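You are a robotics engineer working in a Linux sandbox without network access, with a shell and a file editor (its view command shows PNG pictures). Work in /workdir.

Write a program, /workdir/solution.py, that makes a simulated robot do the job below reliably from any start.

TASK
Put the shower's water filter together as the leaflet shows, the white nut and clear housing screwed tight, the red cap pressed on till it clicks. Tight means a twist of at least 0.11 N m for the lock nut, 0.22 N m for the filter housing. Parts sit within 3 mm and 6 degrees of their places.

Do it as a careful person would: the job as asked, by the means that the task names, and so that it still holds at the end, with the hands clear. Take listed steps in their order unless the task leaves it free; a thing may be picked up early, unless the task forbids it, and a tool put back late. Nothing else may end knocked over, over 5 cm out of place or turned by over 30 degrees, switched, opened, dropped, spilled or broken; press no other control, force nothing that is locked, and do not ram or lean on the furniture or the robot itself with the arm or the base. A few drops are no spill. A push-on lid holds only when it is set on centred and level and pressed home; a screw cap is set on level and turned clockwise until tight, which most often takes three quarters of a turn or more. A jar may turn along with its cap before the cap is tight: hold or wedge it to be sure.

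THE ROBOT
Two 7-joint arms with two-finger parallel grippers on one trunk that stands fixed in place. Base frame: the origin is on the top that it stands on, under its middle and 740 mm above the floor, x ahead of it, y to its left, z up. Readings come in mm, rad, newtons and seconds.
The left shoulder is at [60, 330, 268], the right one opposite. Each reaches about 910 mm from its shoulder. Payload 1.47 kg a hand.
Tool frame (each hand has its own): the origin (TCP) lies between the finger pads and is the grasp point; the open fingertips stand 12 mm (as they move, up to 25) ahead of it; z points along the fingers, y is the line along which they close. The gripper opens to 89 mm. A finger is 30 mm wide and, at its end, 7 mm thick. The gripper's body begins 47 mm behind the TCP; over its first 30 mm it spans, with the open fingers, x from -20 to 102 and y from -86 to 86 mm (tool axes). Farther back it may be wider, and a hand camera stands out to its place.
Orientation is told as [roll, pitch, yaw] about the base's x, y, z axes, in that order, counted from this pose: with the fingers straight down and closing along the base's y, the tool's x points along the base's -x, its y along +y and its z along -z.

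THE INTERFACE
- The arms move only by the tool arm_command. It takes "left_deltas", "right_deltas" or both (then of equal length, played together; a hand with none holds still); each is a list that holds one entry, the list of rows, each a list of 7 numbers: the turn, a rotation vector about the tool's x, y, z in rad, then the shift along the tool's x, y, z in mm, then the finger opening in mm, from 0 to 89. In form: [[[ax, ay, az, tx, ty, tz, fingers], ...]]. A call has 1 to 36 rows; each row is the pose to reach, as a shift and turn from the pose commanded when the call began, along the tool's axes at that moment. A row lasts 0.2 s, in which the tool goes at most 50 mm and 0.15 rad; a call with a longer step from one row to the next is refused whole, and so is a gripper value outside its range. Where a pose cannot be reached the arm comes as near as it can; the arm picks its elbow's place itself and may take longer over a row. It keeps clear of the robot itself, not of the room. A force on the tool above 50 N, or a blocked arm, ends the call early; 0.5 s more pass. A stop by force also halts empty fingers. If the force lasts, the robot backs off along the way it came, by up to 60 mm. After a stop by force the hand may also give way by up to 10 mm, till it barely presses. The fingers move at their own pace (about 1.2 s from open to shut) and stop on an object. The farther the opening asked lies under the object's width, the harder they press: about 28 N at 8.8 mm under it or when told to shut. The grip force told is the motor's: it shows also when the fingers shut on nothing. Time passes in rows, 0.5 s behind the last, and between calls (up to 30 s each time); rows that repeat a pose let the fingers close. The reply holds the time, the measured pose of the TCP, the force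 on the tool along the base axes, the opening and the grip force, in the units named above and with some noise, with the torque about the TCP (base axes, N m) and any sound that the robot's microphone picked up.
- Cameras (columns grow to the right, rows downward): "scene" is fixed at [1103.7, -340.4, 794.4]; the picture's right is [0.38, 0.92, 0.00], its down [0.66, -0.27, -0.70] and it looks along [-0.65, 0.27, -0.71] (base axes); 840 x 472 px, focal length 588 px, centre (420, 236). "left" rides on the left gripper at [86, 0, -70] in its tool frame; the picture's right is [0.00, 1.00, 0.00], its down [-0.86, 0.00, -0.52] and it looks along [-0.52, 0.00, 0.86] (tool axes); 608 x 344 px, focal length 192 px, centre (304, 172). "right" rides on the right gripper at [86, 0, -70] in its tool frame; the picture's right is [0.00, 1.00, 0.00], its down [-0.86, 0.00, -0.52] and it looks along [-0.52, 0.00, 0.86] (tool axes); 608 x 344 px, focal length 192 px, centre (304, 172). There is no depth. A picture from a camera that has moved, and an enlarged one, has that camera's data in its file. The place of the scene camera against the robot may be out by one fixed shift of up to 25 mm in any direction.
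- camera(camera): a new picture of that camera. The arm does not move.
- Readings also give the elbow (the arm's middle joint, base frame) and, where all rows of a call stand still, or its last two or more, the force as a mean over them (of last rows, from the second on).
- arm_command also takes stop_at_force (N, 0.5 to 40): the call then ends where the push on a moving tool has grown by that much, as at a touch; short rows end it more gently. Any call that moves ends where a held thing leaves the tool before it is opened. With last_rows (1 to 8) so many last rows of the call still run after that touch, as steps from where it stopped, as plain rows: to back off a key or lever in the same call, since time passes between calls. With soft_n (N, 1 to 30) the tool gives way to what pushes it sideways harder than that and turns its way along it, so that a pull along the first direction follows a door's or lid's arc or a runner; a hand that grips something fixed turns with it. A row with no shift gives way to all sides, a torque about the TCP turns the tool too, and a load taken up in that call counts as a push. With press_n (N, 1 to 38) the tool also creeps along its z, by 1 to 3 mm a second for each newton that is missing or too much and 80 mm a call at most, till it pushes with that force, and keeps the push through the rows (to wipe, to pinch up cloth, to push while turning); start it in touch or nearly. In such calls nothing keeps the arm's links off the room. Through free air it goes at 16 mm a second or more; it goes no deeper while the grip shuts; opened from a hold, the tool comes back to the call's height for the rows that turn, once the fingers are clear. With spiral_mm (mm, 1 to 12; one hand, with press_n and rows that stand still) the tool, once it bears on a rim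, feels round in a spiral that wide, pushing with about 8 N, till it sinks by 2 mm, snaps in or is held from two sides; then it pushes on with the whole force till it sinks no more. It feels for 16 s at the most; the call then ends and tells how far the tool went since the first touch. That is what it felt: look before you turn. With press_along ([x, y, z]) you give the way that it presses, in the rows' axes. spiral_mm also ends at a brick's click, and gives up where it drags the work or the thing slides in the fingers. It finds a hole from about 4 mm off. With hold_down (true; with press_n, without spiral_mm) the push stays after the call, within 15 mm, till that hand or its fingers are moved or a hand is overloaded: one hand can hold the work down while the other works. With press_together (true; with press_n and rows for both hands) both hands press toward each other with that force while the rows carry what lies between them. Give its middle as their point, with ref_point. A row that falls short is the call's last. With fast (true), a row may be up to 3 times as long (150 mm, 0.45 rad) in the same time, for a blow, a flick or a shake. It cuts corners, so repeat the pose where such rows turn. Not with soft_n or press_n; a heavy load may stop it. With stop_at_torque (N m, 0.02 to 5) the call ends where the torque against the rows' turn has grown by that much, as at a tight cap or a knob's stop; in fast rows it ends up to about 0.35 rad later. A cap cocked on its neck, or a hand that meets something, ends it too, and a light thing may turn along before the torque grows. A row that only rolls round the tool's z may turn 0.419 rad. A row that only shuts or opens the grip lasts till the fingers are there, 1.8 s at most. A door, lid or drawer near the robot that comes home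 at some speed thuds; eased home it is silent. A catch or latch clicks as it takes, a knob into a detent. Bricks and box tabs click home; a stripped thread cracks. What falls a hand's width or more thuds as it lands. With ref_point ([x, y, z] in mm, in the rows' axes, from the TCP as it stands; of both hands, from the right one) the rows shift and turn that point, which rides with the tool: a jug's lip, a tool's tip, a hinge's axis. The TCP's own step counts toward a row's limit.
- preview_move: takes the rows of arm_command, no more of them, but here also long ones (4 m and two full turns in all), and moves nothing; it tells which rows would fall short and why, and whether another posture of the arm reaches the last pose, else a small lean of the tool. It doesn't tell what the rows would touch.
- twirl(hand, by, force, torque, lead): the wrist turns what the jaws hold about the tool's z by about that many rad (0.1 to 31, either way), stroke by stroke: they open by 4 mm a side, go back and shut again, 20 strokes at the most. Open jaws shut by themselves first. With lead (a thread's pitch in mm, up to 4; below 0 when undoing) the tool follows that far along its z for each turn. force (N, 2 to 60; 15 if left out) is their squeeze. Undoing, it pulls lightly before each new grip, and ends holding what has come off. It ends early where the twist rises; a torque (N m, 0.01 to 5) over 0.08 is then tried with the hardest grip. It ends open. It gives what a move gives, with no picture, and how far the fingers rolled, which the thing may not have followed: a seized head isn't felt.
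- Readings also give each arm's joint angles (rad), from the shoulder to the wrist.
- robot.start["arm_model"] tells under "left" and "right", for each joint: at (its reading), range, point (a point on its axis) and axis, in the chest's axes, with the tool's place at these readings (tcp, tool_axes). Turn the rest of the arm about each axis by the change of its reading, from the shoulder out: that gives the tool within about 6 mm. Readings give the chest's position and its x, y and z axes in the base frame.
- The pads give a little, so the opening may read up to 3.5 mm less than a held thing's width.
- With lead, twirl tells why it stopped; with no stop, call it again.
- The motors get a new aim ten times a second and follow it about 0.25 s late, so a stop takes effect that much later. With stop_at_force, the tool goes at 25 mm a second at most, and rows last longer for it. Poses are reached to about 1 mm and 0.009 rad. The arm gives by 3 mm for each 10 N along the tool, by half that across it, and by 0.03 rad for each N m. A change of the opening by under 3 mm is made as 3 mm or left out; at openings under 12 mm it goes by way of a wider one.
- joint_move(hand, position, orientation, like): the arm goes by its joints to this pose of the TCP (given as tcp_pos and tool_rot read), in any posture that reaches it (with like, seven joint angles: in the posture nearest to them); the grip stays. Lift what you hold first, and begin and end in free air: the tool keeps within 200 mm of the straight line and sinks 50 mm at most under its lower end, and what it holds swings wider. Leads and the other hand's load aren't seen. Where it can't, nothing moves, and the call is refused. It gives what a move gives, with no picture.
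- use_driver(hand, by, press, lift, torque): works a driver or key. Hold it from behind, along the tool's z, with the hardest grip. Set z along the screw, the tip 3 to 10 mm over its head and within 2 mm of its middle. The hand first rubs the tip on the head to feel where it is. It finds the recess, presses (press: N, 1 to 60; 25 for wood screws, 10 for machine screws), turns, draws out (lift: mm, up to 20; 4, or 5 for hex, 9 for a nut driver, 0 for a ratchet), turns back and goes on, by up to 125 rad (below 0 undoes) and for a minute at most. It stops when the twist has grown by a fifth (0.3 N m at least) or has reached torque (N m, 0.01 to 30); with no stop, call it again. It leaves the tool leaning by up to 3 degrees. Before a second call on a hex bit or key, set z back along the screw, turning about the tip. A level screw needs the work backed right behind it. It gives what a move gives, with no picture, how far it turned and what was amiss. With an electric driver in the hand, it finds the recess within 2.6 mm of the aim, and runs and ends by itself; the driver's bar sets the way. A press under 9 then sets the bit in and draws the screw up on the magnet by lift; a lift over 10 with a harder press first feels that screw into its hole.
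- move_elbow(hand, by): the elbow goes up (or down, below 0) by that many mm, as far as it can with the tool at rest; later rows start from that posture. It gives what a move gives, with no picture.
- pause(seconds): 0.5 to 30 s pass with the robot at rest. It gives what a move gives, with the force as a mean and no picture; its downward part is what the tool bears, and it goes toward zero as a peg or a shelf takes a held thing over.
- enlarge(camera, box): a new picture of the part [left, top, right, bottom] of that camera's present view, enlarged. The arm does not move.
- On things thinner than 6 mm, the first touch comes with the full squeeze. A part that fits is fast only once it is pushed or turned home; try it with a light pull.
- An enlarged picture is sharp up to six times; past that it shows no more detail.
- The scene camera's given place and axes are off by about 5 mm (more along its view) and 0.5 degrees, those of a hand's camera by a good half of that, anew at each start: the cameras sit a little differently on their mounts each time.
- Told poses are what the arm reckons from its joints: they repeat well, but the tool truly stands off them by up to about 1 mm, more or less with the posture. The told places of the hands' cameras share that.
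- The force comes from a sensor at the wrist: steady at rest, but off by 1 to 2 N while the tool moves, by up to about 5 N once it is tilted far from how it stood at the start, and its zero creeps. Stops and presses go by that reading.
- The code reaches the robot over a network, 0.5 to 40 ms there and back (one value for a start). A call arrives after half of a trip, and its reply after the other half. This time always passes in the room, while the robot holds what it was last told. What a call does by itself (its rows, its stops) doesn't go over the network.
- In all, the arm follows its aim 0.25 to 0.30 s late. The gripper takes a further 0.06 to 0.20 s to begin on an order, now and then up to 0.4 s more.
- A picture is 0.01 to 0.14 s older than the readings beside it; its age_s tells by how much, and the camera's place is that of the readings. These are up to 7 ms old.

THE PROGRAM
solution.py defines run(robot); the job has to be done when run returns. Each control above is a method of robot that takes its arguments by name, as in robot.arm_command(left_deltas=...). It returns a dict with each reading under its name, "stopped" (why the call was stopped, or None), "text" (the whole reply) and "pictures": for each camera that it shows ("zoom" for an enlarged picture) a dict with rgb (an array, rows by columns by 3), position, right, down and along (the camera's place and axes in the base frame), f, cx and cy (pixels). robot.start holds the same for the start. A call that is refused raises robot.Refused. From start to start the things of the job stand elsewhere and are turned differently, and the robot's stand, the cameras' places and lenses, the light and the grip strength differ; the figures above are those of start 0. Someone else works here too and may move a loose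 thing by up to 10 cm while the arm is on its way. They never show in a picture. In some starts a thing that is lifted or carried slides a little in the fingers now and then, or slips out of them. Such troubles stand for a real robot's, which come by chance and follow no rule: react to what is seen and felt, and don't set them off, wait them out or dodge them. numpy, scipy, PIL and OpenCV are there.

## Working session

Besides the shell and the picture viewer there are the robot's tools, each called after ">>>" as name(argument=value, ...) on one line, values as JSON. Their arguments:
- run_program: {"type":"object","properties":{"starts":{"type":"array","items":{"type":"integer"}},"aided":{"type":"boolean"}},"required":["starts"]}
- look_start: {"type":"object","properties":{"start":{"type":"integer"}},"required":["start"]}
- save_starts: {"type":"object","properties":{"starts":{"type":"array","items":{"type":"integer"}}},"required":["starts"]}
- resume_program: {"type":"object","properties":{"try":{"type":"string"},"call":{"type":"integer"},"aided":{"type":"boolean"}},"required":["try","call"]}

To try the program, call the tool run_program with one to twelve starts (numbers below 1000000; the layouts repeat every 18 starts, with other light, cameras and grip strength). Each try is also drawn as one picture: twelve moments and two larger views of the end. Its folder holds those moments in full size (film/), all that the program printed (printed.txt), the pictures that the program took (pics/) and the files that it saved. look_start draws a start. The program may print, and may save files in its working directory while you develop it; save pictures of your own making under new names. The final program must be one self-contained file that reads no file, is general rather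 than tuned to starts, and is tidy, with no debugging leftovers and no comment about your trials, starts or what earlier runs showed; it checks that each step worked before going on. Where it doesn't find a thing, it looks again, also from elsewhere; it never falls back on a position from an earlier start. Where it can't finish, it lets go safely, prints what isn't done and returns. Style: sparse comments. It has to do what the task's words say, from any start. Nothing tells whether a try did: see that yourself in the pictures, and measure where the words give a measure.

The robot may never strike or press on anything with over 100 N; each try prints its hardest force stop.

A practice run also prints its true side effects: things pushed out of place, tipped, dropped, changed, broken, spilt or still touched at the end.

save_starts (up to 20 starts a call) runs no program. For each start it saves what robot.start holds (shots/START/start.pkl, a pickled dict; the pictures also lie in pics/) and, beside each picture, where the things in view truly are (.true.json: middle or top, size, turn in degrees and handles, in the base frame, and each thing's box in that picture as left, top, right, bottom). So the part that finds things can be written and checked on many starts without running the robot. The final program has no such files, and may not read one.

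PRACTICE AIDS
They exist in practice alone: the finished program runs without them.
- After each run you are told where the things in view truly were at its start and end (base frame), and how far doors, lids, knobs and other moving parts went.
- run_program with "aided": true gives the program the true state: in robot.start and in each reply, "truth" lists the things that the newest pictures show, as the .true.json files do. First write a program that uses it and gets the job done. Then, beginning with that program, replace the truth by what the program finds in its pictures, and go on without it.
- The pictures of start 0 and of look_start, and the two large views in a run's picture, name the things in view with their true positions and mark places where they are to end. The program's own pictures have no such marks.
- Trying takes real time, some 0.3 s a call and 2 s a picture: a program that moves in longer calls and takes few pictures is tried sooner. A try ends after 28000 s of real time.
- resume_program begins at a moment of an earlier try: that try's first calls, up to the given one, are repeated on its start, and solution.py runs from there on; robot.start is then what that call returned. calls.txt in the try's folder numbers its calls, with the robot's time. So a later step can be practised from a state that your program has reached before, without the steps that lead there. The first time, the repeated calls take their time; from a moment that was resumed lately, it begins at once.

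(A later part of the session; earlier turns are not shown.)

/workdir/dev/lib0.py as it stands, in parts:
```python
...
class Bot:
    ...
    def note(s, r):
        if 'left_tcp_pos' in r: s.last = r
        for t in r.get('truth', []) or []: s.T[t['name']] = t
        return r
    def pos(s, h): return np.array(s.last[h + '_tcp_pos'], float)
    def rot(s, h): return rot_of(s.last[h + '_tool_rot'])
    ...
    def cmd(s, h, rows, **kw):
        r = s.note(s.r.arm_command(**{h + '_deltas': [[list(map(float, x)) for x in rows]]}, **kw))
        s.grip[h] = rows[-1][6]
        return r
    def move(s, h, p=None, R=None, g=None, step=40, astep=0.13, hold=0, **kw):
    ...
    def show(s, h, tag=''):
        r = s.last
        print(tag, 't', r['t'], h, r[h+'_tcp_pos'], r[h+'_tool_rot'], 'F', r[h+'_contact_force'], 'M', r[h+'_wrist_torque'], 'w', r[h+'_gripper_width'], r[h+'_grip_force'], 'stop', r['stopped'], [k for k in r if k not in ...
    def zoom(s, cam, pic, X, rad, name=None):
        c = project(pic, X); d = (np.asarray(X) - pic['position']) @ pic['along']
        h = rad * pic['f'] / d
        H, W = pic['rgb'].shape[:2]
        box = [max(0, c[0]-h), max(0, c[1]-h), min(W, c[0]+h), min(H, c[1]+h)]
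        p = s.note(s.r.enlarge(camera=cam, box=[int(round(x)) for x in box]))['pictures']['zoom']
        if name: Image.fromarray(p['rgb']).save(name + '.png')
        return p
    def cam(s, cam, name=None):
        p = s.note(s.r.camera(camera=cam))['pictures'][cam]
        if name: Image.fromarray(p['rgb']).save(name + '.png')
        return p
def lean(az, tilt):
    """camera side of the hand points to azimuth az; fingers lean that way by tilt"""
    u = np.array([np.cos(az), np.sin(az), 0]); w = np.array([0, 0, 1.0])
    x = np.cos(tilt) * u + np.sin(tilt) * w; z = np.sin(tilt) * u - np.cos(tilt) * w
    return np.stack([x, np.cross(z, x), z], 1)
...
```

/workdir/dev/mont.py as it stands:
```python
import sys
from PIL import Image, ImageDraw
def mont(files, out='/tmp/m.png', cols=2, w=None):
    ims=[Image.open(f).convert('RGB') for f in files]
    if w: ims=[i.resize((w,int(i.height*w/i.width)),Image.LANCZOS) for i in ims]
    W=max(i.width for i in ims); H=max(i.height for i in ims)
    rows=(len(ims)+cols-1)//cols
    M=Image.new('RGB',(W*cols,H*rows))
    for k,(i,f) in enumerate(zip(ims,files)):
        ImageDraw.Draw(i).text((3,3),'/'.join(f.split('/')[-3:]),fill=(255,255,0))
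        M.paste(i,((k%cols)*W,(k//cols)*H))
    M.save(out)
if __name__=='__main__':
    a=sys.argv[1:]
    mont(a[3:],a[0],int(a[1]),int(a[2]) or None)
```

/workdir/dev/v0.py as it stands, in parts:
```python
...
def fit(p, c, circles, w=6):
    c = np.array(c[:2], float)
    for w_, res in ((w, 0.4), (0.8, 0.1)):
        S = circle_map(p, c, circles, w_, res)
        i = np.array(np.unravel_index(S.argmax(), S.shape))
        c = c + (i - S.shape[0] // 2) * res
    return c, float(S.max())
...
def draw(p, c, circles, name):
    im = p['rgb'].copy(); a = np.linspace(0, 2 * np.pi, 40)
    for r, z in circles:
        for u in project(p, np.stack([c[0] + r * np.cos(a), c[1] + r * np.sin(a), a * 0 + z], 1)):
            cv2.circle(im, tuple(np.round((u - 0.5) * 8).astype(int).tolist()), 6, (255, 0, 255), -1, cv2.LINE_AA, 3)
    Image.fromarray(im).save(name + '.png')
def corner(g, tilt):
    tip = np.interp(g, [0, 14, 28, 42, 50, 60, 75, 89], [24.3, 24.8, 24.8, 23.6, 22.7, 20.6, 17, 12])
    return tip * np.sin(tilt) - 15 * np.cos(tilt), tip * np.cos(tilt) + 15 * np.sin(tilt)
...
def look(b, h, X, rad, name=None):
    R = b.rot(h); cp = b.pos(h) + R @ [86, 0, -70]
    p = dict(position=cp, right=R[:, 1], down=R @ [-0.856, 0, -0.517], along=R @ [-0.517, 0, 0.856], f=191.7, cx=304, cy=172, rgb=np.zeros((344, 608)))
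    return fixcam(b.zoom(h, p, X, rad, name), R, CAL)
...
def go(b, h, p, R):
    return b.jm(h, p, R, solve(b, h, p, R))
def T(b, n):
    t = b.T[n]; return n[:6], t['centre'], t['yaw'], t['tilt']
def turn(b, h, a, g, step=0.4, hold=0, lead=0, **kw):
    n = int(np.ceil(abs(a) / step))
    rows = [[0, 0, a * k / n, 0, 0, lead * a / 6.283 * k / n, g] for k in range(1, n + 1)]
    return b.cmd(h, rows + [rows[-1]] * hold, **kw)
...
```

```bash
cd /workdir; tail -12 runs/016_start3/calls.txt; python3 dev/mont.py /tmp/m.png 2 600 runs/016_start3/k0.png runs/016_start3/w0.png runs/016_start3/k5.png runs/016_start3/w5.png
cat > dev/e11.py <<'EOF'
def run(robot):
    b = Bot(robot); h = 'right'; n = 'filter housing'; b.grip[h] = 68
    def tr():
        b.cam('scene'); print('   ', T(b, n), T(b, 'water filter base'), b.T[n]['foot_top_z'], b.T['sealing ring']['foot_top_z'])
    c = np.array([462.5, -141.4]); top = 168; az0 = 0.3
    b.move(h, np.r_[c, top - 40], lean(az0 + 1.0, 0), g=68); b.show(h)
    b.move(h, g=0); b.show(h); tr()
    for F, M in ((22, 0.3), (30, 0.4), (38, 0.6)):
        r = b.cmd(h, [[0] * 7] * 3, press_n=F); b.show(h, 'press'); tr()
        r = turn(b, h, 0.9, 0, step=0.05, press_n=F, stop_at_torque=M); b.show(h, 'turn'); print(r['text'][:600]); tr()
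        b.move(h, b.pos(h) + [0, 0, F * 0.3], g=0); b.move(h, g=68); b.show(h, 'open'); tr()
        b.move(h, np.r_[c, top - 40], lean(az0 + 1.0, 0), g=68); b.move(h, g=0); b.show(h, 'regrip'); tr()
EOF
cat dev/lib0.py dev/v0.py dev/e11.py > solution.py
```

```text
240 393.3 s camera
241 397.3 s arm_command
242 400.8 s arm_command
243 400.9 s camera
244 404.6 s arm_command
245 408.4 s arm_command
246 408.4 s camera
247 412.6 s arm_command
248 416.4 s arm_command
249 416.4 s camera
250 416.4 s enlarge
251 416.5 s camera
```

View /tmp/m.png

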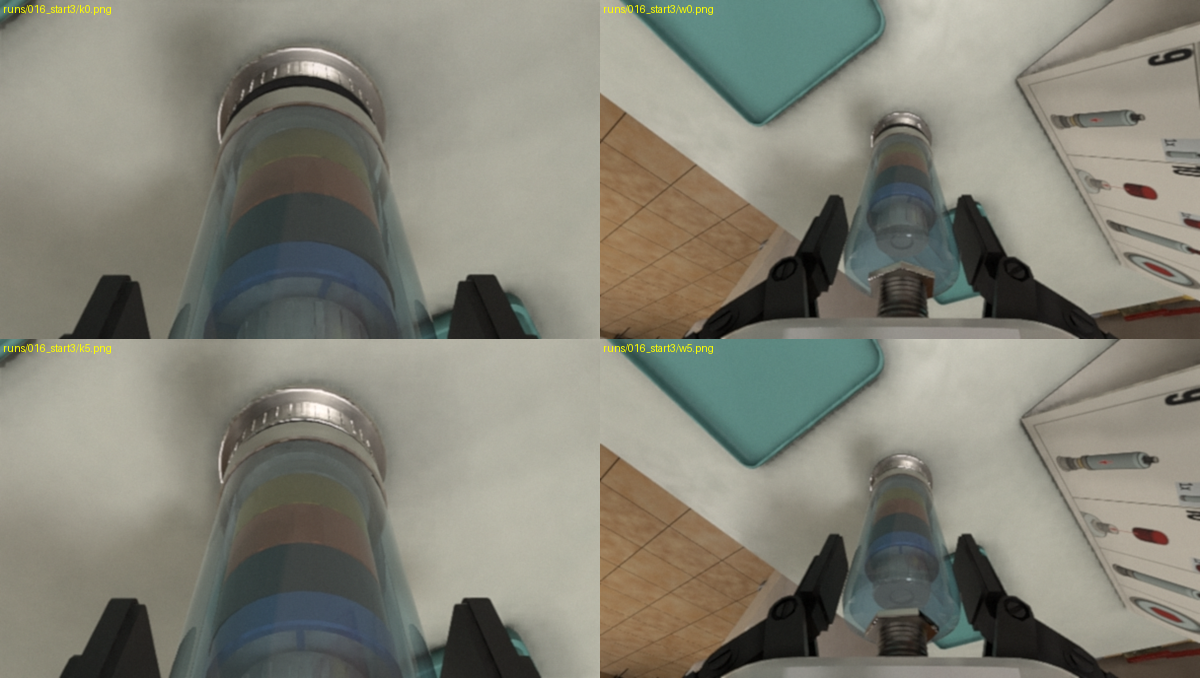

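>>> resume_program(try="016_start3", call=249, aided=true)

```text
start 3: the program ran to its end; ended at 451 s after 33 calls; force stops 0; side effects: filter housing is still touched; picture: runs/017_start3/film.png
truly, at the start (base frame, mm): water filter base middle [460.0, -146.0, 69.0], turned 72.0 degrees; sealing ring middle [660.0, -216.0, 14.0], turned 90.0 degrees; steel strainer middle [325.0, -140.0, 9.0], turned 90.0 degrees; gold cartridge middle [199.0, -300.0, 10.0], turned -11.0 degrees; orange cartridge middle [250.0, -140.0, 14.0], turned 90.0 degrees; black cartridge middle [325.0, -220.0, 14.0], turned 90.0 degrees; sediment pad middle [118.0, -75.0, 5.0], turned 72.0 degrees; lock nut middle [635.0, -135.0, 12.0], turned 90.0 degrees; filter housing middle [772.0, -160.0, 73.0], turned 90.0 degrees; dust cap middle [698.0, -135.0, 12.0], turned 90.0 degrees; small red t-shirt middle [296.0, 146.0, 11.0], its own corners (two of the hem, then the upper outer ends) [[269.0, 255.0, 12.0], [343.0, 255.0, 8.0], [362.0, 176.0, 9.0], [231.0, 174.0, 11.0]], the middle of its top edge [291.0, 258.0, 8.0], 27% lying open; filter leaflet middle [650.0, 124.0, 133.0], turned 12.0 degrees; filter layer tray middle [250.0, -180.0, 7.0], turned 0.0 degrees
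truly, at the end (base frame, mm): water filter base middle [460.0, -137.0, 69.0], turned 20.0 degrees; sealing ring middle [461.0, -137.0, 27.0], turned 39.0 degrees; steel strainer middle [460.0, -137.0, 47.0], turned 145.0 degrees; gold cartridge middle [460.0, -138.0, 62.0], turned 79.0 degrees; orange cartridge middle [460.0, -137.0, 82.0], turned 144.0 degrees; black cartridge middle [460.0, -137.0, 102.0], turned 143.0 degrees; sediment pad middle [460.0, -136.0, 117.0], turned -136.0 degrees; lock nut middle [460.0, -137.0, 130.0], turned -43.0 degrees; filter housing middle [460.0, -137.0, 99.0], turned -106.0 degrees; dust cap middle [698.0, -135.0, 12.0], turned 90.0 degrees; filter layer tray middle [250.0, -180.0, 7.0], turned 0.0 degrees; filter housing tray middle [710.0, -180.0, 7.0], turned 0.0 degrees; filter leaflet middle [650.0, 124.0, 133.0], turned 12.0 degrees; small red t-shirt middle [296.0, 146.0, 11.0], its own corners (two of the hem, then the upper outer ends) [[269.0, 255.0, 12.0], [343.0, 255.0, 8.0], [362.0, 176.0, 9.0], [231.0, 174.0, 11.0]], the middle of its top edge [291.0, 258.0, 8.0], 27% lying open
 -0.045, 1.456, -2.731]
left_elbow: [8.1, 367.0, 559.0]
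right_tcp_pos: [468.6, -138.0, 121.4]
right_tool_rot: [0.0, 0.007, -2.007]
right_contact_force: [-1.3, -1.1, 0.3]
right_wrist_torque: [-0.1, -0.03, 0.01]
right_gripper_width: 56.9
right_grip_force: 21.7
right_joint angles: [1.454, 0.164, -1.03, 2.267, 0.204, 0.794, -0.848]
right_elbow: [11
    ('filter', [469.0, -139.0, 99.0], -98.0, 0) ('water ', [469.0, -139.0, 69.0], 27.0, 0) [30.0, 168.0] [24.0, 30.0]
open t 435.5 r [468.8, -137.1, 130.8] [0.0, 0.009, -2.007] F [0.3, 0.7, -0.5] M [-0.1, 0.04, 0.01] w 68.0 0.0  [] 
    ('filter', [469.0, -137.0, 99.0], -97.0, 0) ('water ', [469.0, -137.0, 69.0], 27.0, 0) [30.0, 168.0] [24.0, 30.0]
regrip t 438.2 r [463.1, -141.8, 128.6] [0.0, -0.002, -1.841] F [1.0, -0.9, 2.3] M [-0.15, 0.02, 0.01] w 56.9 22.5  [] 
    ('filter', [465.0, -136.0, 99.0], -98.0, 0) ('water ', [465.0, -136.0, 69.0], 27.0, 0) [30.0, 168.0] [24.0, 30.0]
press t 439.4 r [465.2, -139.7, 121.3] [0.003, 0.007, -1.838] F [-4.8, -0.7, 23.4] M [-0.14, 0.08, 0.07] w 56.9 22.4  [] 
    ('filter', [467.0, -135.0, 99.0], -99.0, 0) ('water ', [467.0, -135.0, 68.0], 26.0, 0) [30.0, 168.0] [24.0, 30.0]
turn t 445.2 r [471.9, -140.0, 121.2] [0.004, 0.012, -2.726] F [0.5, -2.6, 37.4] M [-0.47, 0.27, 0.51] w 56.9 22.5  [] 
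t: 445.2
left_tcp_pos: [399.3, 199.9, 350.4]
left_tool_rot: [-0.002, -0.002, -0.002]
left_contact_force: [0.4, -0.1, 0.0]
left_wrist_torque: [0.02, 0.07, 0.01]
left_gripper_width: 88.9
left_grip_force: 0.0
left_joint angles: [0.52, -0.391, -0.124, 2.073, -0.045, 1.456, -2.731]
left_elbow: [8.1, 367.0, 559.0]
right_tcp_pos: [471.9, -140.0, 121.2]
right_tool_rot: [0.004, 0.012, -2.726]
right_contact_force: [0.5, -2.6, 37.4]
right_wrist_torque: [-0.47, 0.27, 0.51]
right_gripper_width: 56.9
right_grip_force: 22.5
right_joint angles: [1.518, 0.195, -1.101, 2.265, 0.243, 0.789, -0.162]
right_elbow: 
    ('filter', [476.0, -138.0, 99.0], -149.0, 0) ('water ', [477.0, -138.0, 68.0], -23.0, 0) [30.0, 168.0] [24.0, 30.0]
open t 447.6 r [468.4, -140.4, 121.4] [0.004, 0.012, -2.742] F [-0.4, 1.1, 0.8] M [-0.15, -0.07, 0.01] w 68.0 0.1  [] 
    ('filter', [473.0, -139.0, 99.0], -150.0, 0) ('water ', [473.0, -139.0, 69.0], -24.0, 0) [30.0, 168.0] [24.0, 30.0]
regrip t 451.4 r [458.2, -142.4, 121.4] [-0.005, -0.003, -1.843] F [0.1, -0.5, 4.3] M [-0.06, -0.31, -0.02] w 55.4 23.0  [] 
    ('filter', [460.0, -137.0, 99.0], -106.0, 0) ('water ', [460.0, -137.0, 69.0], 20.0, 0) [30.0, 168.0] [24.0, 30.0]
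```

```bash
cd /workdir; grep -v '^left_\|^right_\|^t:' runs/017_start3/printed.txt
```

```text
 t 419.2 r [462.8, -141.5, 127.6] [-0.003, -0.003, -1.848] F [-0.1, 0.5, -0.3] M [-0.08, -0.01, 0.01] w 68.4 0.1  [] 
 t 420.9 r [463.2, -141.3, 128.2] [-0.002, -0.003, -1.843] F [0.0, 0.6, -0.3] M [-0.08, -0.02, 0.03] w 56.5 23.0  [] 
    ('filter', [464.0, -142.0, 99.0], -84.0, 0) ('water ', [464.0, -142.0, 69.0], 39.0, 0) [30.0, 168.0] [24.0, 30.0]
press t 422.1 r [465.5, -140.7, 124.3] [0.0, 0.002, -1.85] F [-2.0, -1.1, 15.3] M [-0.2, 0.06, -0.12] w 55.4 22.5  [] 
    ('filter', [466.0, -142.0, 99.0], -82.0, 0) ('water ', [466.0, -142.0, 68.0], 41.0, 0) [30.0, 168.0] [24.0, 30.0]
turn t 423.8 r [466.2, -139.3, 121.6] [-0.002, 0.002, -2.01] F [-1.0, -0.4, 1.2] M [-0.09, 0.04, 0.0] w 55.4 21.2 stopped in row 4 (right hand): the torque grew by the amount asked; th [] 
    ('filter', [466.0, -141.0, 99.0], -89.0, 0) ('water ', [466.0, -141.0, 69.0], 34.0, 0) [30.0, 168.0] [24.0, 30.0]
open t 426.2 r [465.9, -139.3, 126.7] [-0.002, 0.002, -2.009] F [-0.4, 0.8, -0.1] M [-0.12, -0.05, 0.0] w 68.0 0.0  [] 
    ('filter', [465.0, -141.0, 99.0], -90.0, 0) ('water ', [465.0, -141.0, 69.0], 34.0, 0) [30.0, 168.0] [24.0, 30.0]
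regrip t 429.0 r [463.7, -141.3, 129.6] [0.002, 0.003, -1.839] F [0.6, 0.5, -0.3] M [-0.08, 0.04, 0.0] w 56.9 22.3  [] 
    ('filter', [464.0, -141.0, 99.0], -89.0, 0) ('water ', [464.0, -141.0, 69.0], 34.0, 0) [30.0, 168.0] [24.0, 30.0]
press t 430.2 r [465.5, -140.1, 122.2] [0.002, 0.007, -1.845] F [-3.1, -0.5, 14.5] M [-0.09, 0.18, -0.01] w 56.9 22.7  [] 
    ('filter', [466.0, -141.0, 99.0], -89.0, 0) ('water ', [466.0, -141.0, 68.0], 35.0, 0) [30.0, 168.0] [24.0, 30.0]
turn t 431.9 r [468.6, -138.0, 121.4] [0.0, 0.007, -2.007] F [-1.3, -1.1, 0.3] M [-0.1, -0.03, 0.01] w 56.9 21.7 stopped in row 5 (right hand): the torque grew by the amount asked; th [] 
    ('filter', [469.0, -139.0, 99.0], -98.0, 0) ('water ', [469.0, -139.0, 69.0], 27.0, 0) [30.0, 168.0] [24.0, 30.0]
open t 435.5 r [468.8, -137.1, 130.8] [0.0, 0.009, -2.007] F [0.3, 0.7, -0.5] M [-0.1, 0.04, 0.01] w 68.0 0.0  [] 
    ('filter', [469.0, -137.0, 99.0], -97.0, 0) ('water ', [469.0, -137.0, 69.0], 27.0, 0) [30.0, 168.0] [24.0, 30.0]
regrip t 438.2 r [463.1, -141.8, 128.6] [0.0, -0.002, -1.841] F [1.0, -0.9, 2.3] M [-0.15, 0.02, 0.01] w 56.9 22.5  [] 
    ('filter', [465.0, -136.0, 99.0], -98.0, 0) ('water ', [465.0, -136.0, 69.0], 27.0, 0) [30.0, 168.0] [24.0, 30.0]
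press t 439.4 r [465.2, -139.7, 121.3] [0.003, 0.007, -1.838] F [-4.8, -0.7, 23.4] M [-0.14, 0.08, 0.07] w 56.9 22.4  [] 
    ('filter', [467.0, -135.0, 99.0], -99.0, 0) ('water ', [467.0, -135.0, 68.0], 26.0, 0) [30.0, 168.0] [24.0, 30.0]
turn t 445.2 r [471.9, -140.0, 121.2] [0.004, 0.012, -2.726] F [0.5, -2.6, 37.4] M [-0.47, 0.27, 0.51] w 56.9 22.5  [] 
    ('filter', [476.0, -138.0, 99.0], -149.0, 0) ('water ', [477.0, -138.0, 68.0], -23.0, 0) [30.0, 168.0] [24.0, 30.0]
open t 447.6 r [468.4, -140.4, 121.4] [0.004, 0.012, -2.742] F [-0.4, 1.1, 0.8] M [-0.15, -0.07, 0.01] w 68.0 0.1  [] 
    ('filter', [473.0, -139.0, 99.0], -150.0, 0) ('water ', [473.0, -139.0, 69.0], -24.0, 0) [30.0, 168.0] [24.0, 30.0]
regrip t 451.4 r [458.2, -142.4, 121.4] [-0.005, -0.003, -1.843] F [0.1, -0.5, 4.3] M [-0.06, -0.31, -0.02] w 55.4 23.0  [] 
    ('filter', [460.0, -137.0, 99.0], -106.0, 0) ('water ', [460.0, -137.0, 69.0], 20.0, 0) [30.0, 168.0] [24.0, 30.0]
```

```bash
cd /workdir; tail -3 runs/017_start3/calls.txt
cat > dev/e12.py <<'EOF'
def run(robot):
    b = Bot(robot); h = 'right'; n = 'dust cap'; b.grip[h] = 0
    sc = b.cam('scene')
    def tr():
        b.cam('scene'); print('   ', T(b, n), b.T[n]['foot_top_z'], T(b, 'water filter base'))
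    b.move(h, g=68); b.move(h, b.pos(h) + [0, 0, 110]); B = np.array(b.T['water filter base']['centre'], float)
    c = np.array(b.T[n]['centre']); az = 0.3; R = lean(az, 0.7); u = np.array([np.cos(az), np.sin(az), 0])
    b.move(h, [c[0], c[1], 230], R, g=40); b.move(h, [c[0], c[1], 90], R)
    C = lambda z: [(13.15, z)]
    p = look(b, h, c, 25); c2, s = fit(p, c, C(20)); print(c2, s); draw(p, c2, C(20), 'a0')
    cu, cw = corner(28, 0.7)
    tgt = np.r_[c2, 4 + 4 + cw + 1.2] - u * (cu + 1)
    b.move(h, tgt + [0, 0, 20], R); b.move(h, tgt, R, stop_at_force=4); b.show(h)
    b.move(h, g=0); b.show(h)
    off = np.r_[c2, 20] - b.pos(h)
    b.move(h, np.r_[tgt[:2], 225], R); b.show(h); print(T(b, n))
    b.move(h, np.r_[B[:2], 200] - off - u * 60, R)
    p = look(b, h, np.r_[B[:2], 160], 30); B2, s = fit(p, B, [(10.45, 168)]); print(B2, s); draw(p, B2, [(10.45, 168)], 'a1')
    X = b.pos(h) + off
    p = look(b, h, X, 25); c3, s = fit(p, X, C(X[2])); print(c3 - X[:2], s); draw(p, c3, C(X[2]), 'a2')
    off[:2] = c3 - b.pos(h)[:2]
    b.move(h, np.r_[B2, 194] - off, R); b.move(h, np.r_[B2, 188] - off, R); tr()
    r = b.move(h, np.r_[B2, 166] - off, R, step=1, stop_at_force=3); b.show(h); print(b.pos(h) + off); tr()
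    b.zoom('scene', sc, np.r_[B[:2], 165], 40, 'a3')
    b.move(h, g=40); tr()
    b.move(h, b.pos(h) + [0, 0, 50]); tr()
    top = b.T[n]['foot_top_z'][1]
    R = lean(az, 0)
    b.move(h, np.r_[B2, top + 60], R, g=0)
    p = look(b, h, np.r_[B2, top], 25); c4, s = fit(p, B2, C(top)); print(c4, s); draw(p, c4, C(top), 'a4')
    b.move(h, np.r_[c4, top + 30], R)
    r = b.move(h, np.r_[c4, top + 15], R, step=2, stop_at_force=2); b.show(h); tr()
    for F in (10, 15, 20, 25, 30):
        r = b.cmd(h, [[0] * 7] * 5, press_n=F); b.show(h, 'press'); tr(); print(r['text'].split('left_tcp')[0], r['text'][-300:])
    b.move(h, b.pos(h) + [0, 0, 40]); tr()
    b.zoom('scene', sc, np.r_[B[:2], 165], 40, 'a5')
EOF
cat dev/lib0.py dev/v0.py dev/e12.py > solution.py
```

```text
280 449.5 s arm_command
281 451.4 s arm_command
282 451.5 s camera
```

>>> resume_program(try="017_start3", call=281, aided=true)

```text
start 3: the program ran to its end; ended at 488 s after 41 calls; force stops 0; side effects: none; picture: runs/018_start3/film.png
truly, at the start (base frame, mm): water filter base middle [460.0, -146.0, 69.0], turned 72.0 degrees; sealing ring middle [660.0, -216.0, 14.0], turned 90.0 degrees; steel strainer middle [325.0, -140.0, 9.0], turned 90.0 degrees; gold cartridge middle [199.0, -300.0, 10.0], turned -11.0 degrees; orange cartridge middle [250.0, -140.0, 14.0], turned 90.0 degrees; black cartridge middle [325.0, -220.0, 14.0], turned 90.0 degrees; sediment pad middle [118.0, -75.0, 5.0], turned 72.0 degrees; lock nut middle [635.0, -135.0, 12.0], turned 90.0 degrees; filter housing middle [772.0, -160.0, 73.0], turned 90.0 degrees; dust cap middle [698.0, -135.0, 12.0], turned 90.0 degrees; small red t-shirt middle [296.0, 146.0, 11.0], its own corners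 (two of the hem, then the upper outer ends) [[269.0, 255.0, 12.0], [343.0, 255.0, 8.0], [362.0, 176.0, 9.0], [231.0, 174.0, 11.0]], the middle of its top edge [291.0, 258.0, 8.0], 27% lying open; filter leaflet middle [650.0, 124.0, 133.0], turned 12.0 degrees; filter layer tray middle [250.0, -180.0, 7.0], turned 0.0 degrees
truly, at the end (base frame, mm): water filter base middle [461.0, -137.0, 69.0], turned 20.0 degrees; sealing ring middle [462.0, -137.0, 27.0], turned 39.0 degrees; steel strainer middle [461.0, -137.0, 47.0], turned 145.0 degrees; gold cartridge middle [461.0, -138.0, 62.0], turned 79.0 degrees; orange cartridge middle [461.0, -137.0, 82.0], turned 144.0 degrees; black cartridge middle [461.0, -137.0, 102.0], turned 143.0 degrees; sediment pad middle [461.0, -136.0, 117.0], turned -137.0 degrees; lock nut middle [461.0, -137.0, 130.0], turned -43.0 degrees; filter housing middle [461.0, -137.0, 99.0], turned -106.0 degrees; dust cap middle [461.0, -137.0, 163.0], turned 91.0 degrees; filter layer tray middle [250.0, -180.0, 7.0], turned 0.0 degrees; filter housing tray middle [710.0, -180.0, 7.0], turned 0.0 degrees; filter leaflet middle [650.0, 124.0, 133.0], turned 12.0 degrees; small red t-shirt middle [296.0, 146.0, 11.0], its own corners (two of the hem, then the upper outer ends) [[269.0, 255.0, 12.0], [343.0, 255.0, 8.0], [362.0, 176.0, 9.0], [231.0, 174.0, 11.0]], the middle of its top edge [291.0, 258.0, 8.0], 27% lying open
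56, 1.129, -0.278]
right_elbow: [45.9, -185.0, 527.9]
right joints allow a turn about the tool's z of: [3.665, -3.142]
chest position: [0.0, 0.2, 267.9]
chest axes: [[1.0, 0.0, 0.0002], [0.0, 1.0, -0.0001], [-0.0002, 0.0001, 1.0]]
heard: snap
press t 482.7 r [460.0, -135.5, 195.3] [0.002, 0.003, -2.843] F [-4.2, 0.3, 14.6] M [-0.09, 0.19, 0.01] w 0.0 17.1  [] 
    ('dust c', [461.0, -137.0, 163.0], 91.0, 0) [155.0, 171.0] ('water ', [461.0, -137.0, 69.0], 20.0, 0)
t: 482.7
 _grip_force: 17.1
right_joint angles: [2.032, 0.51, -1.726, 2.164, 0.56, 1.127, -0.278]
right_elbow: [45.9, -185.0, 527.9]
right joints allow a turn about the tool's z of: [3.665, -3.142]
chest position: [-0.1, 0.2, 267.9]
chest axes: [[1.0, 0.0, 0.0002], [0.0, 1.0, -0.0001], [-0.0002, 0.0001, 1.0]]
press t 484.3 r [461.0, -135.6, 194.8] [0.002, 0.003, -2.843] F [-5.6, 0.6, 20.8] M [-0.11, 0.29, 0.0] w 0.0 16.9  [] 
    ('dust c', [462.0, -137.0, 163.0], 91.0, 0) [155.0, 172.0] ('water ', [461.0, -137.0, 69.0], 20.0, 1)
t: 484.3
 grip_force: 16.9
right_joint angles: [2.025, 0.508, -1.723, 2.161, 0.56, 1.127, -0.278]
right_elbow: [46.9, -185.0, 528.1]
right joints allow a turn about the tool's z of: [3.665, -3.142]
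chest position: [-0.1, 0.2, 267.9]
chest axes: [[1.0, 0.0, 0.0003], [0.0, 1.0, -0.0001], [-0.0003, 0.0001, 1.0]]
press t 485.9 r [461.3, -135.2, 194.8] [0.002, 0.003, -2.845] F [-7.0, -0.2, 24.4] M [-0.15, 0.27, -0.01] w 0.0 17.4  [] 
    ('dust c', [462.0, -137.0, 163.0], 91.0, 0) [155.0, 172.0] ('water ', [461.0, -137.0, 69.0], 20.0, 1)
t: 485.9
 grip_force: 17.4
right_joint angles: [2.023, 0.508, -1.719, 2.159, 0.56, 1.127, -0.276]
right_elbow: [48.0, -185.1, 528.1]
right joints allow a turn about the tool's z of: [3.665, -3.142]
chest position: [-0.1, 0.2, 267.9]
chest axes: [[1.0, 0.0, 0.0004], [0.0, 1.0, -0.0001], [-0.0004, 0.0001, 1.0]]
press t 487.4 r [461.6, -135.3, 195.2] [0.002, 0.003, -2.845] F [-7.6, -0.5, 28.6] M [-0.08, 0.37, -0.01] w 0.0 17.1  [] 
    ('dust c', [463.0, -137.0, 163.0], 91.0, 0) [155.0, 172.0] ('water ', [462.0, -137.0, 69.0], 20.0, 1)
t: 487.4
 grip_force: 17.1
right_joint angles: [2.021, 0.506, -1.717, 2.159, 0.56, 1.126, -0.276]
right_elbow: [48.0, -185.1, 528.1]
right joints allow a turn about the tool's z of: [3.665, -3.142]
chest position: [-0.1, 0.2, 267.9]
chest axes: [[1.0, 0.0, 0.0005], [0.0, 1.0, -0.0001], [-0.0005, 0.0001, 1.0]]
    ('dust c', [461.0, -137.0, 163.0], 91.0, 0) [155.0, 171.0] ('water ', [461.0, -137.0, 69.0], 20.0, 0)
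```

```bash
cd /workdir; grep -v '^left_\|^right_\|^t:\|^chest\|^right j' runs/018_start3/printed.txt | head -50; python3 dev/mont.py /tmp/m.png 3 500 runs/018_start3/a[0-5].png
```

```text
[ 696.8 -133.8] 0.7014787197113037
 t 460.8 r [692.1, -135.3, 38.0] [0.005, 0.702, -2.834] F [-0.3, 0.5, -0.4] M [-0.05, -0.09, -0.05] w 40.0 0.0  [] 
 t 462.2 r [692.2, -135.5, 38.0] [-0.002, 0.698, -2.844] F [-0.2, 0.3, -0.6] M [-0.02, -0.07, -0.03] w 26.6 22.9  [] 
 t 463.7 r [690.5, -136.2, 224.7] [-0.002, 0.702, -2.84] F [0.4, 0.4, -0.3] M [-0.04, 0.0, -0.01] w 26.6 22.6  [] 
('dust c', [698.0, -134.0, 200.0], 90.0, 1)
[ 458.1 -136.5] 0.7072874903678894
[0.8 1.3] 0.7490995526313782
    ('dust c', [459.0, -138.0, 181.0], 90.0, 1) [173.0, 190.0] ('water ', [460.0, -137.0, 69.0], 20.0, 0)
 t 472.8 r [453.1, -139.5, 188.0] [-0.005, 0.695, -2.843] F [-0.1, 0.9, 0.5] M [-0.08, -0.02, -0.05] w 26.6 22.8 stopped in row 20 (right hand): the force on the tool changed by as mu [] 
[ 458.5 -136.5  170. ]
    ('dust c', [460.0, -137.0, 164.0], 90.0, 1) [156.0, 173.0] ('water ', [460.0, -137.0, 69.0], 20.0, 0)
    ('dust c', [460.0, -137.0, 164.0], 91.0, 0) [156.0, 172.0] ('water ', [460.0, -137.0, 69.0], 20.0, 0)
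    ('dust c', [460.0, -137.0, 164.0], 91.0, 0) [156.0, 172.0] ('water ', [460.0, -137.0, 69.0], 20.0, 0)
[ 458.6 -136.1] 0.6835004687309265
 t 479.5 r [458.8, -135.9, 196.3] [0.002, 0.003, -2.843] F [-0.3, 0.2, 0.1] M [-0.05, -0.05, 0.0] w 0.0 17.2 stopped in row 5 (right hand): the force on the tool changed by as muc [] 
    ('dust c', [460.0, -137.0, 164.0], 91.0, 0) [156.0, 172.0] ('water ', [460.0, -137.0, 69.0], 20.0, 0)
press t 481.1 r [459.9, -135.8, 195.4] [0.002, 0.003, -2.843] F [-3.1, 1.1, 10.8] M [-0.08, 0.17, 0.01] w 0.0 16.8  ['heard'] 
    ('dust c', [461.0, -137.0, 163.0], 91.0, 0) [155.0, 171.0] ('water ', [460.0, -137.0, 69.0], 20.0, 0)
 : 16.8
heard: snap
press t 482.7 r [460.0, -135.5, 195.3] [0.002, 0.003, -2.843] F [-4.2, 0.3, 14.6] M [-0.09, 0.19, 0.01] w 0.0 17.1  [] 
    ('dust c', [461.0, -137.0, 163.0], 91.0, 0) [155.0, 171.0] ('water ', [461.0, -137.0, 69.0], 20.0, 0)
 _grip_force: 17.1
press t 484.3 r [461.0, -135.6, 194.8] [0.002, 0.003, -2.843] F [-5.6, 0.6, 20.8] M [-0.11, 0.29, 0.0] w 0.0 16.9  [] 
    ('dust c', [462.0, -137.0, 163.0], 91.0, 0) [155.0, 172.0] ('water ', [461.0, -137.0, 69.0], 20.0, 1)
 grip_force: 16.9
press t 485.9 r [461.3, -135.2, 194.8] [0.002, 0.003, -2.845] F [-7.0, -0.2, 24.4] M [-0.15, 0.27, -0.01] w 0.0 17.4  [] 
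    ('dust c', [462.0, -137.0, 163.0], 91.0, 0) [155.0, 172.0] ('water ', [461.0, -137.0, 69.0], 20.0, 1)
 grip_force: 17.4
press t 487.4 r [461.6, -135.3, 195.2] [0.002, 0.003, -2.845] F [-7.6, -0.5, 28.6] M [-0.08, 0.37, -0.01] w 0.0 17.1  [] 
    ('dust c', [463.0, -137.0, 163.0], 91.0, 0) [155.0, 172.0] ('water ', [462.0, -137.0, 69.0], 20.0, 1)
 grip_force: 17.1
    ('dust c', [461.0, -137.0, 163.0], 91.0, 0) [155.0, 171.0] ('water ', [461.0, -137.0, 69.0], 20.0, 0)
```

View /tmp/m.png

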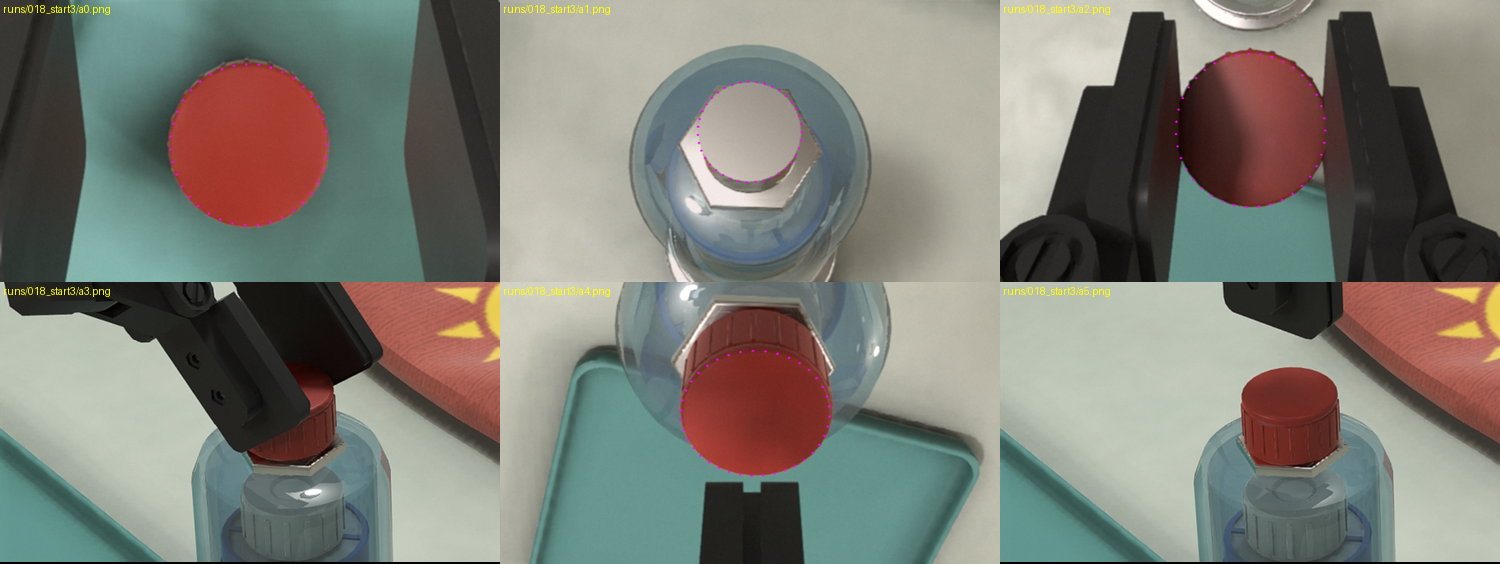

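```bash
cd /workdir; python3 dev/mont.py /tmp/m.png 3 640 $(for i in 1 2 4 5 7 9 12 15 17; do echo shots/$i/pics/000_scene.png; done)
python3 - <<'EOF'
import json,pickle,numpy as np
for s in range(18):
    T={}
    for c in ('scene','left','right'):
        for t in json.load(open(f'shots/{s}/pics/000_{c}.true.json'))['things']: T[t['name']]=t
    d=pickle.load(open(f'shots/{s}/start.pkl','rb'))
    f=lambda n:(tuple(int(v) for v in T[n]['centre'][:2])+((int(T[n]['yaw']),) if 'tray' in n or 'leaf' in n else ())) if n in T else None
    print(s,'B',f('water filter base'),'L',f('filter leaflet'),'T1',f('filter layer tray'),'T2',f('filter housing tray'),'g',f('gold cartridge'),'p',f('sediment pad'),'H',f('filter housing'),'cap',f('dust cap'), 'l',[int(v) for v in d['left_tcp_pos']],'r',[int(v) for v in d['right_tcp_pos']], [n for n in T if 'filter' not in n and 'cart' not in n and n not in('sealing ring','steel strainer','sediment pad','lock nut','dust cap','small red t-shirt')])
EOF
```

```text
0 B (444, -150) L (680, 141, 12) T1 (250, -180, 0) T2 (714, -179, 3) g (248, -214) p (164, -167) H (775, -155) cap (700, -134) l [462, -4, 282] r [417, -396, 330] []
1 B (484, -107) L (737, 139, -9) T1 (250, -180, 0) T2 (690, -175, -7) g (193, -237) p (108, -216) H (754, -162) cap (683, -128) l [462, -9, 338] r [368, -280, 349] []
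2 B (460, -3) L (246, 164, 92) T1 (530, -200, 90) T2 (519, 260, 86) g (570, -216) p (636, -292) H (503, 324) cap (473, 252) l [449, 111, 280] r [399, -233, 302] []
3 B (460, -146) L (650, 124, 12) T1 (250, -180, 0) T2 None g (199, -300) p (118, -75) H (772, -160) cap (698, -135) l [386, 58, 338] r [343, -310, 352] []
4 B (462, -177) L (658, 125, 3) T1 (258, -216, -9) T2 None g (180, -72) p (191, -164) H (772, -160) cap (698, -135) l [461, 31, 324] r [424, -513, 281] []
5 B (440, -154) L (671, 128, -16) T1 (250, -180, 0) T2 None g (165, -72) p (175, -193) H (762, -143) cap (687, -121) l [388, 43, 317] r [412, -437, 290] []
6 B (485, -145) L (708, 145, -6) T1 (251, -179, 1) T2 (701, -173, 0) g (197, -210) p (176, -140) H (763, -153) cap (690, -128) l [461, 28, 358] r [432, -355, 289] []
7 B (465, -114) L (626, 80, 1) T1 (252, -205, -1) T2 (702, -179, -3) g (239, -264) p (161, -183) H (765, -161) cap (692, -133) l [462, -7, 318] r [454, -481, 327] []
8 B (484, -112) L (703, 127, 16) T1 (250, -180, 0) T2 (710, -180, 0) g (149, -69) p (242, -206) H (772, -160) cap (698, -135) l [461, 39, 257] r [459, -406, 263] []
9 B (489, -164) L (710, 125, -5) T1 (252, -194, -4) T2 None g (195, -236) p (180, -149) H (765, -152) cap (691, -126) l [462, -15, 361] r [387, -412, 302] []
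10 B (490, -181) L (632, 80, 3) T1 (254, -196, -13) T2 (706, -178, -1) g (204, -247) p (115, -105) H (768, -159) cap (695, -133) l [462, -21, 346] r [409, -431, 297] []
11 B (486, -119) L (734, 140, 13) T1 (250, -180, 0) T2 None g (238, -240) p (175, -140) H (773, -143) cap (702, -110) l [386, 61, 342] r [255, -679, 316] []
12 B (519, 157) L (259, 278, 80) T1 (530, -100, 90) T2 (530, 360, 90) g (586, -103) p (422, -209) H (510, 422) cap (485, 348) l [401, 231, 269] r [381, -87, 354] []
13 B (507, -177) L (671, 143, -11) T1 (254, -177, -1) T2 None g (210, -204) p (160, -115) H (765, -144) cap (690, -123) l [462, 11, 340] r [369, -396, 314] []
14 B (528, -123) L None T1 (259, -205, -8) T2 None g (216, -250) p (190, -155) H (772, -160) cap (698, -135) l [318, 29, 366] r [432, -400, 288] []
15 B (459, -164) L (741, 147, -3) T1 (258, -170, 5) T2 (694, -154, -2) g (234, -213) p (173, -289) H (756, -137) cap (683, -109) l [462, -15, 318] r [482, -440, 285] []
16 B (475, -134) L (649, 134, 7) T1 (250, -180, 0) T2 (707, -156, -7) g (104, -157) p (199, -71) H (771, -144) cap (700, -110) l [389, 37, 282] r [421, -328, 279] []
17 B (533, -20) L (249, 165, 95) T1 (514, -198, 91) T2 (530, 260, 90) g (509, -263) p (638, -331) H (510, 322) cap (485, 248) l [450, 107, 264] r [418, -197, 298] []
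```

View /tmp/m.png

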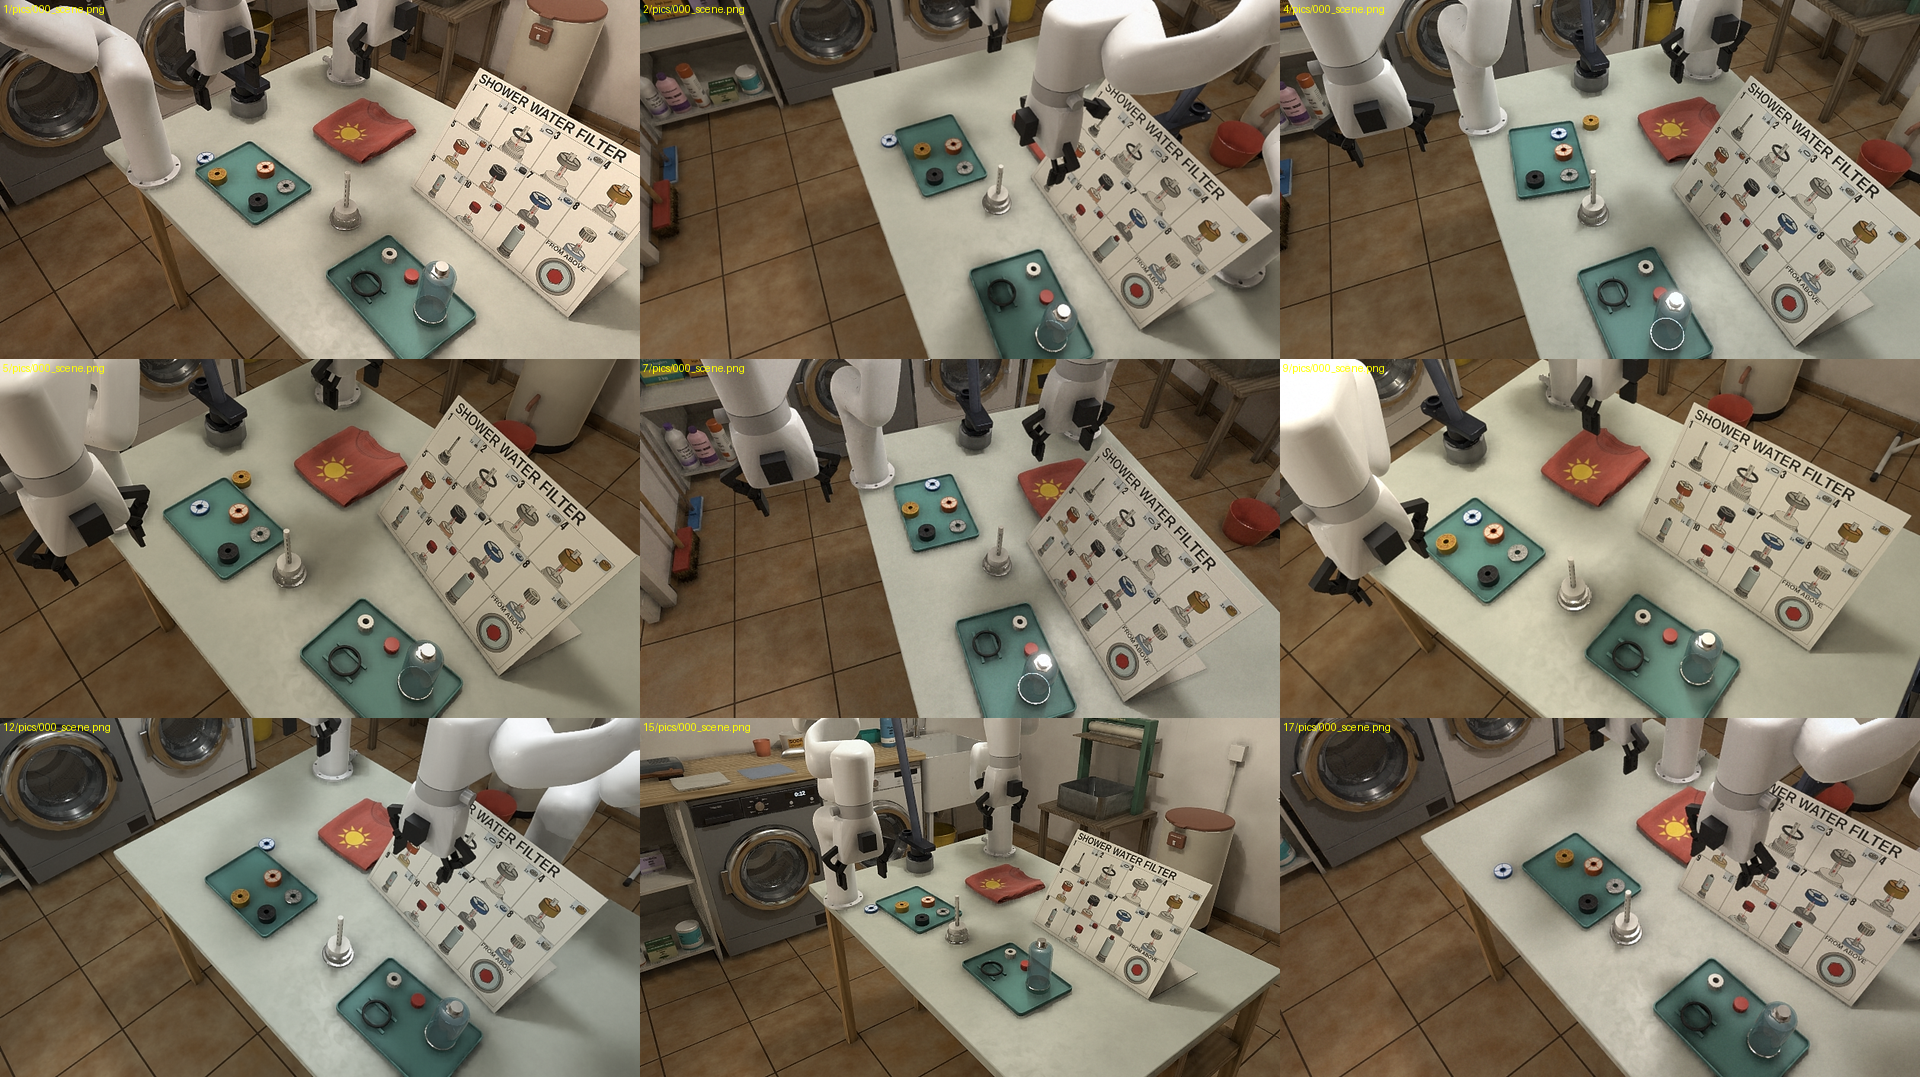

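```bash
cd /workdir; cat > dev/e13.py <<'EOF'
import pickle
def run(robot):
    b = Bot(robot); D = []
    rows = {}
    for h, y in (('left', 520), ('right', -520)):
        R = b.rot(h); p = b.pos(h); up = R.T @ [0, 0, 400 - p[2]]; d = R.T @ ([250, y, 400] - p)
        rows[h + '_deltas'] = [[[0, 0, 0, *(up * k / 3), 89] for k in (1, 2, 3)] + [[0, 0, 0, *(up + (d - up) * k / 13), 89] for k in range(1, 14)]]
        rows[h + '_deltas'] = [[list(map(float, r)) for r in rows[h + '_deltas'][0]]]
    r = b.note(robot.arm_command(**rows)); b.show('left'); b.show('right')
    sc = b.cam('scene'); D.append(dict(tag='scene', pic=sc))
    for x in (0, 280, 560):
        for y in (120, 236 + 60):
            if x == 560: continue
            pass
    for box in ([100, 100, 436, 289], [330, 283, 666, 472], [200, 190, 536, 379]):
        D.append(dict(tag='tile', pic=b.note(robot.enlarge(camera='scene', box=box))['pictures']['zoom']))
    B = np.array(b.T['water filter base']['centre']); cur = None
    for n in ('orange cartridge', 'sediment pad', 'water filter base', 'sealing ring', 'dust cap'):
        c = np.array(b.T[n]['centre']) if n in b.T else np.array(b.T['lock nut']['centre'])
        h = 'left' if c[1] > 100 else 'right'; sh = np.array([60, 330 if h == 'left' else -330])
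        if cur and cur != h: b.move(cur, [250, 520 if cur == 'left' else -520, 400], lean(0, 0))
        az = np.arctan2(*(c[:2] - sh)[::-1]); u = np.array([np.cos(az), np.sin(az), 0])
        if np.hypot(*(c[:2] - sh)) < 400: az = 1.57; u = np.array([0, 1, 0.]); c = c + [150, 100, 0]
        P = np.r_[c[:2], 330] - u * 130
        try:
            if cur != h: go(b, h, P + [0, 0, 30], lean(az, 0.7))
            b.move(h, P, lean(az, 0.7), g=54)
        except Exception as e: print('fail', n, e); continue
        cur = h; b.show(h, n)
        w = b.cam(h); c = np.array(b.T[n]['centre']) if n in b.T else c
        if n in ('water filter base', 'orange cartridge'): D.append(dict(tag='wide', pic=w, R=b.rot(h), tcp=b.pos(h), h=h))
        try: D.append(dict(tag='hover', n=n, pic=b.zoom(h, w, c, 140), R=b.rot(h), tcp=b.pos(h), h=h))
        except Exception as e: print('zoom', n, e)
    pickle.dump(dict(D=D, T=b.T, start={k: v for k, v in robot.start.items() if k != 'truth'}), open('D.pkl', 'wb'))
EOF
cat dev/lib0.py dev/v0.py dev/e13.py > solution.py
```

```text
(no output)
```

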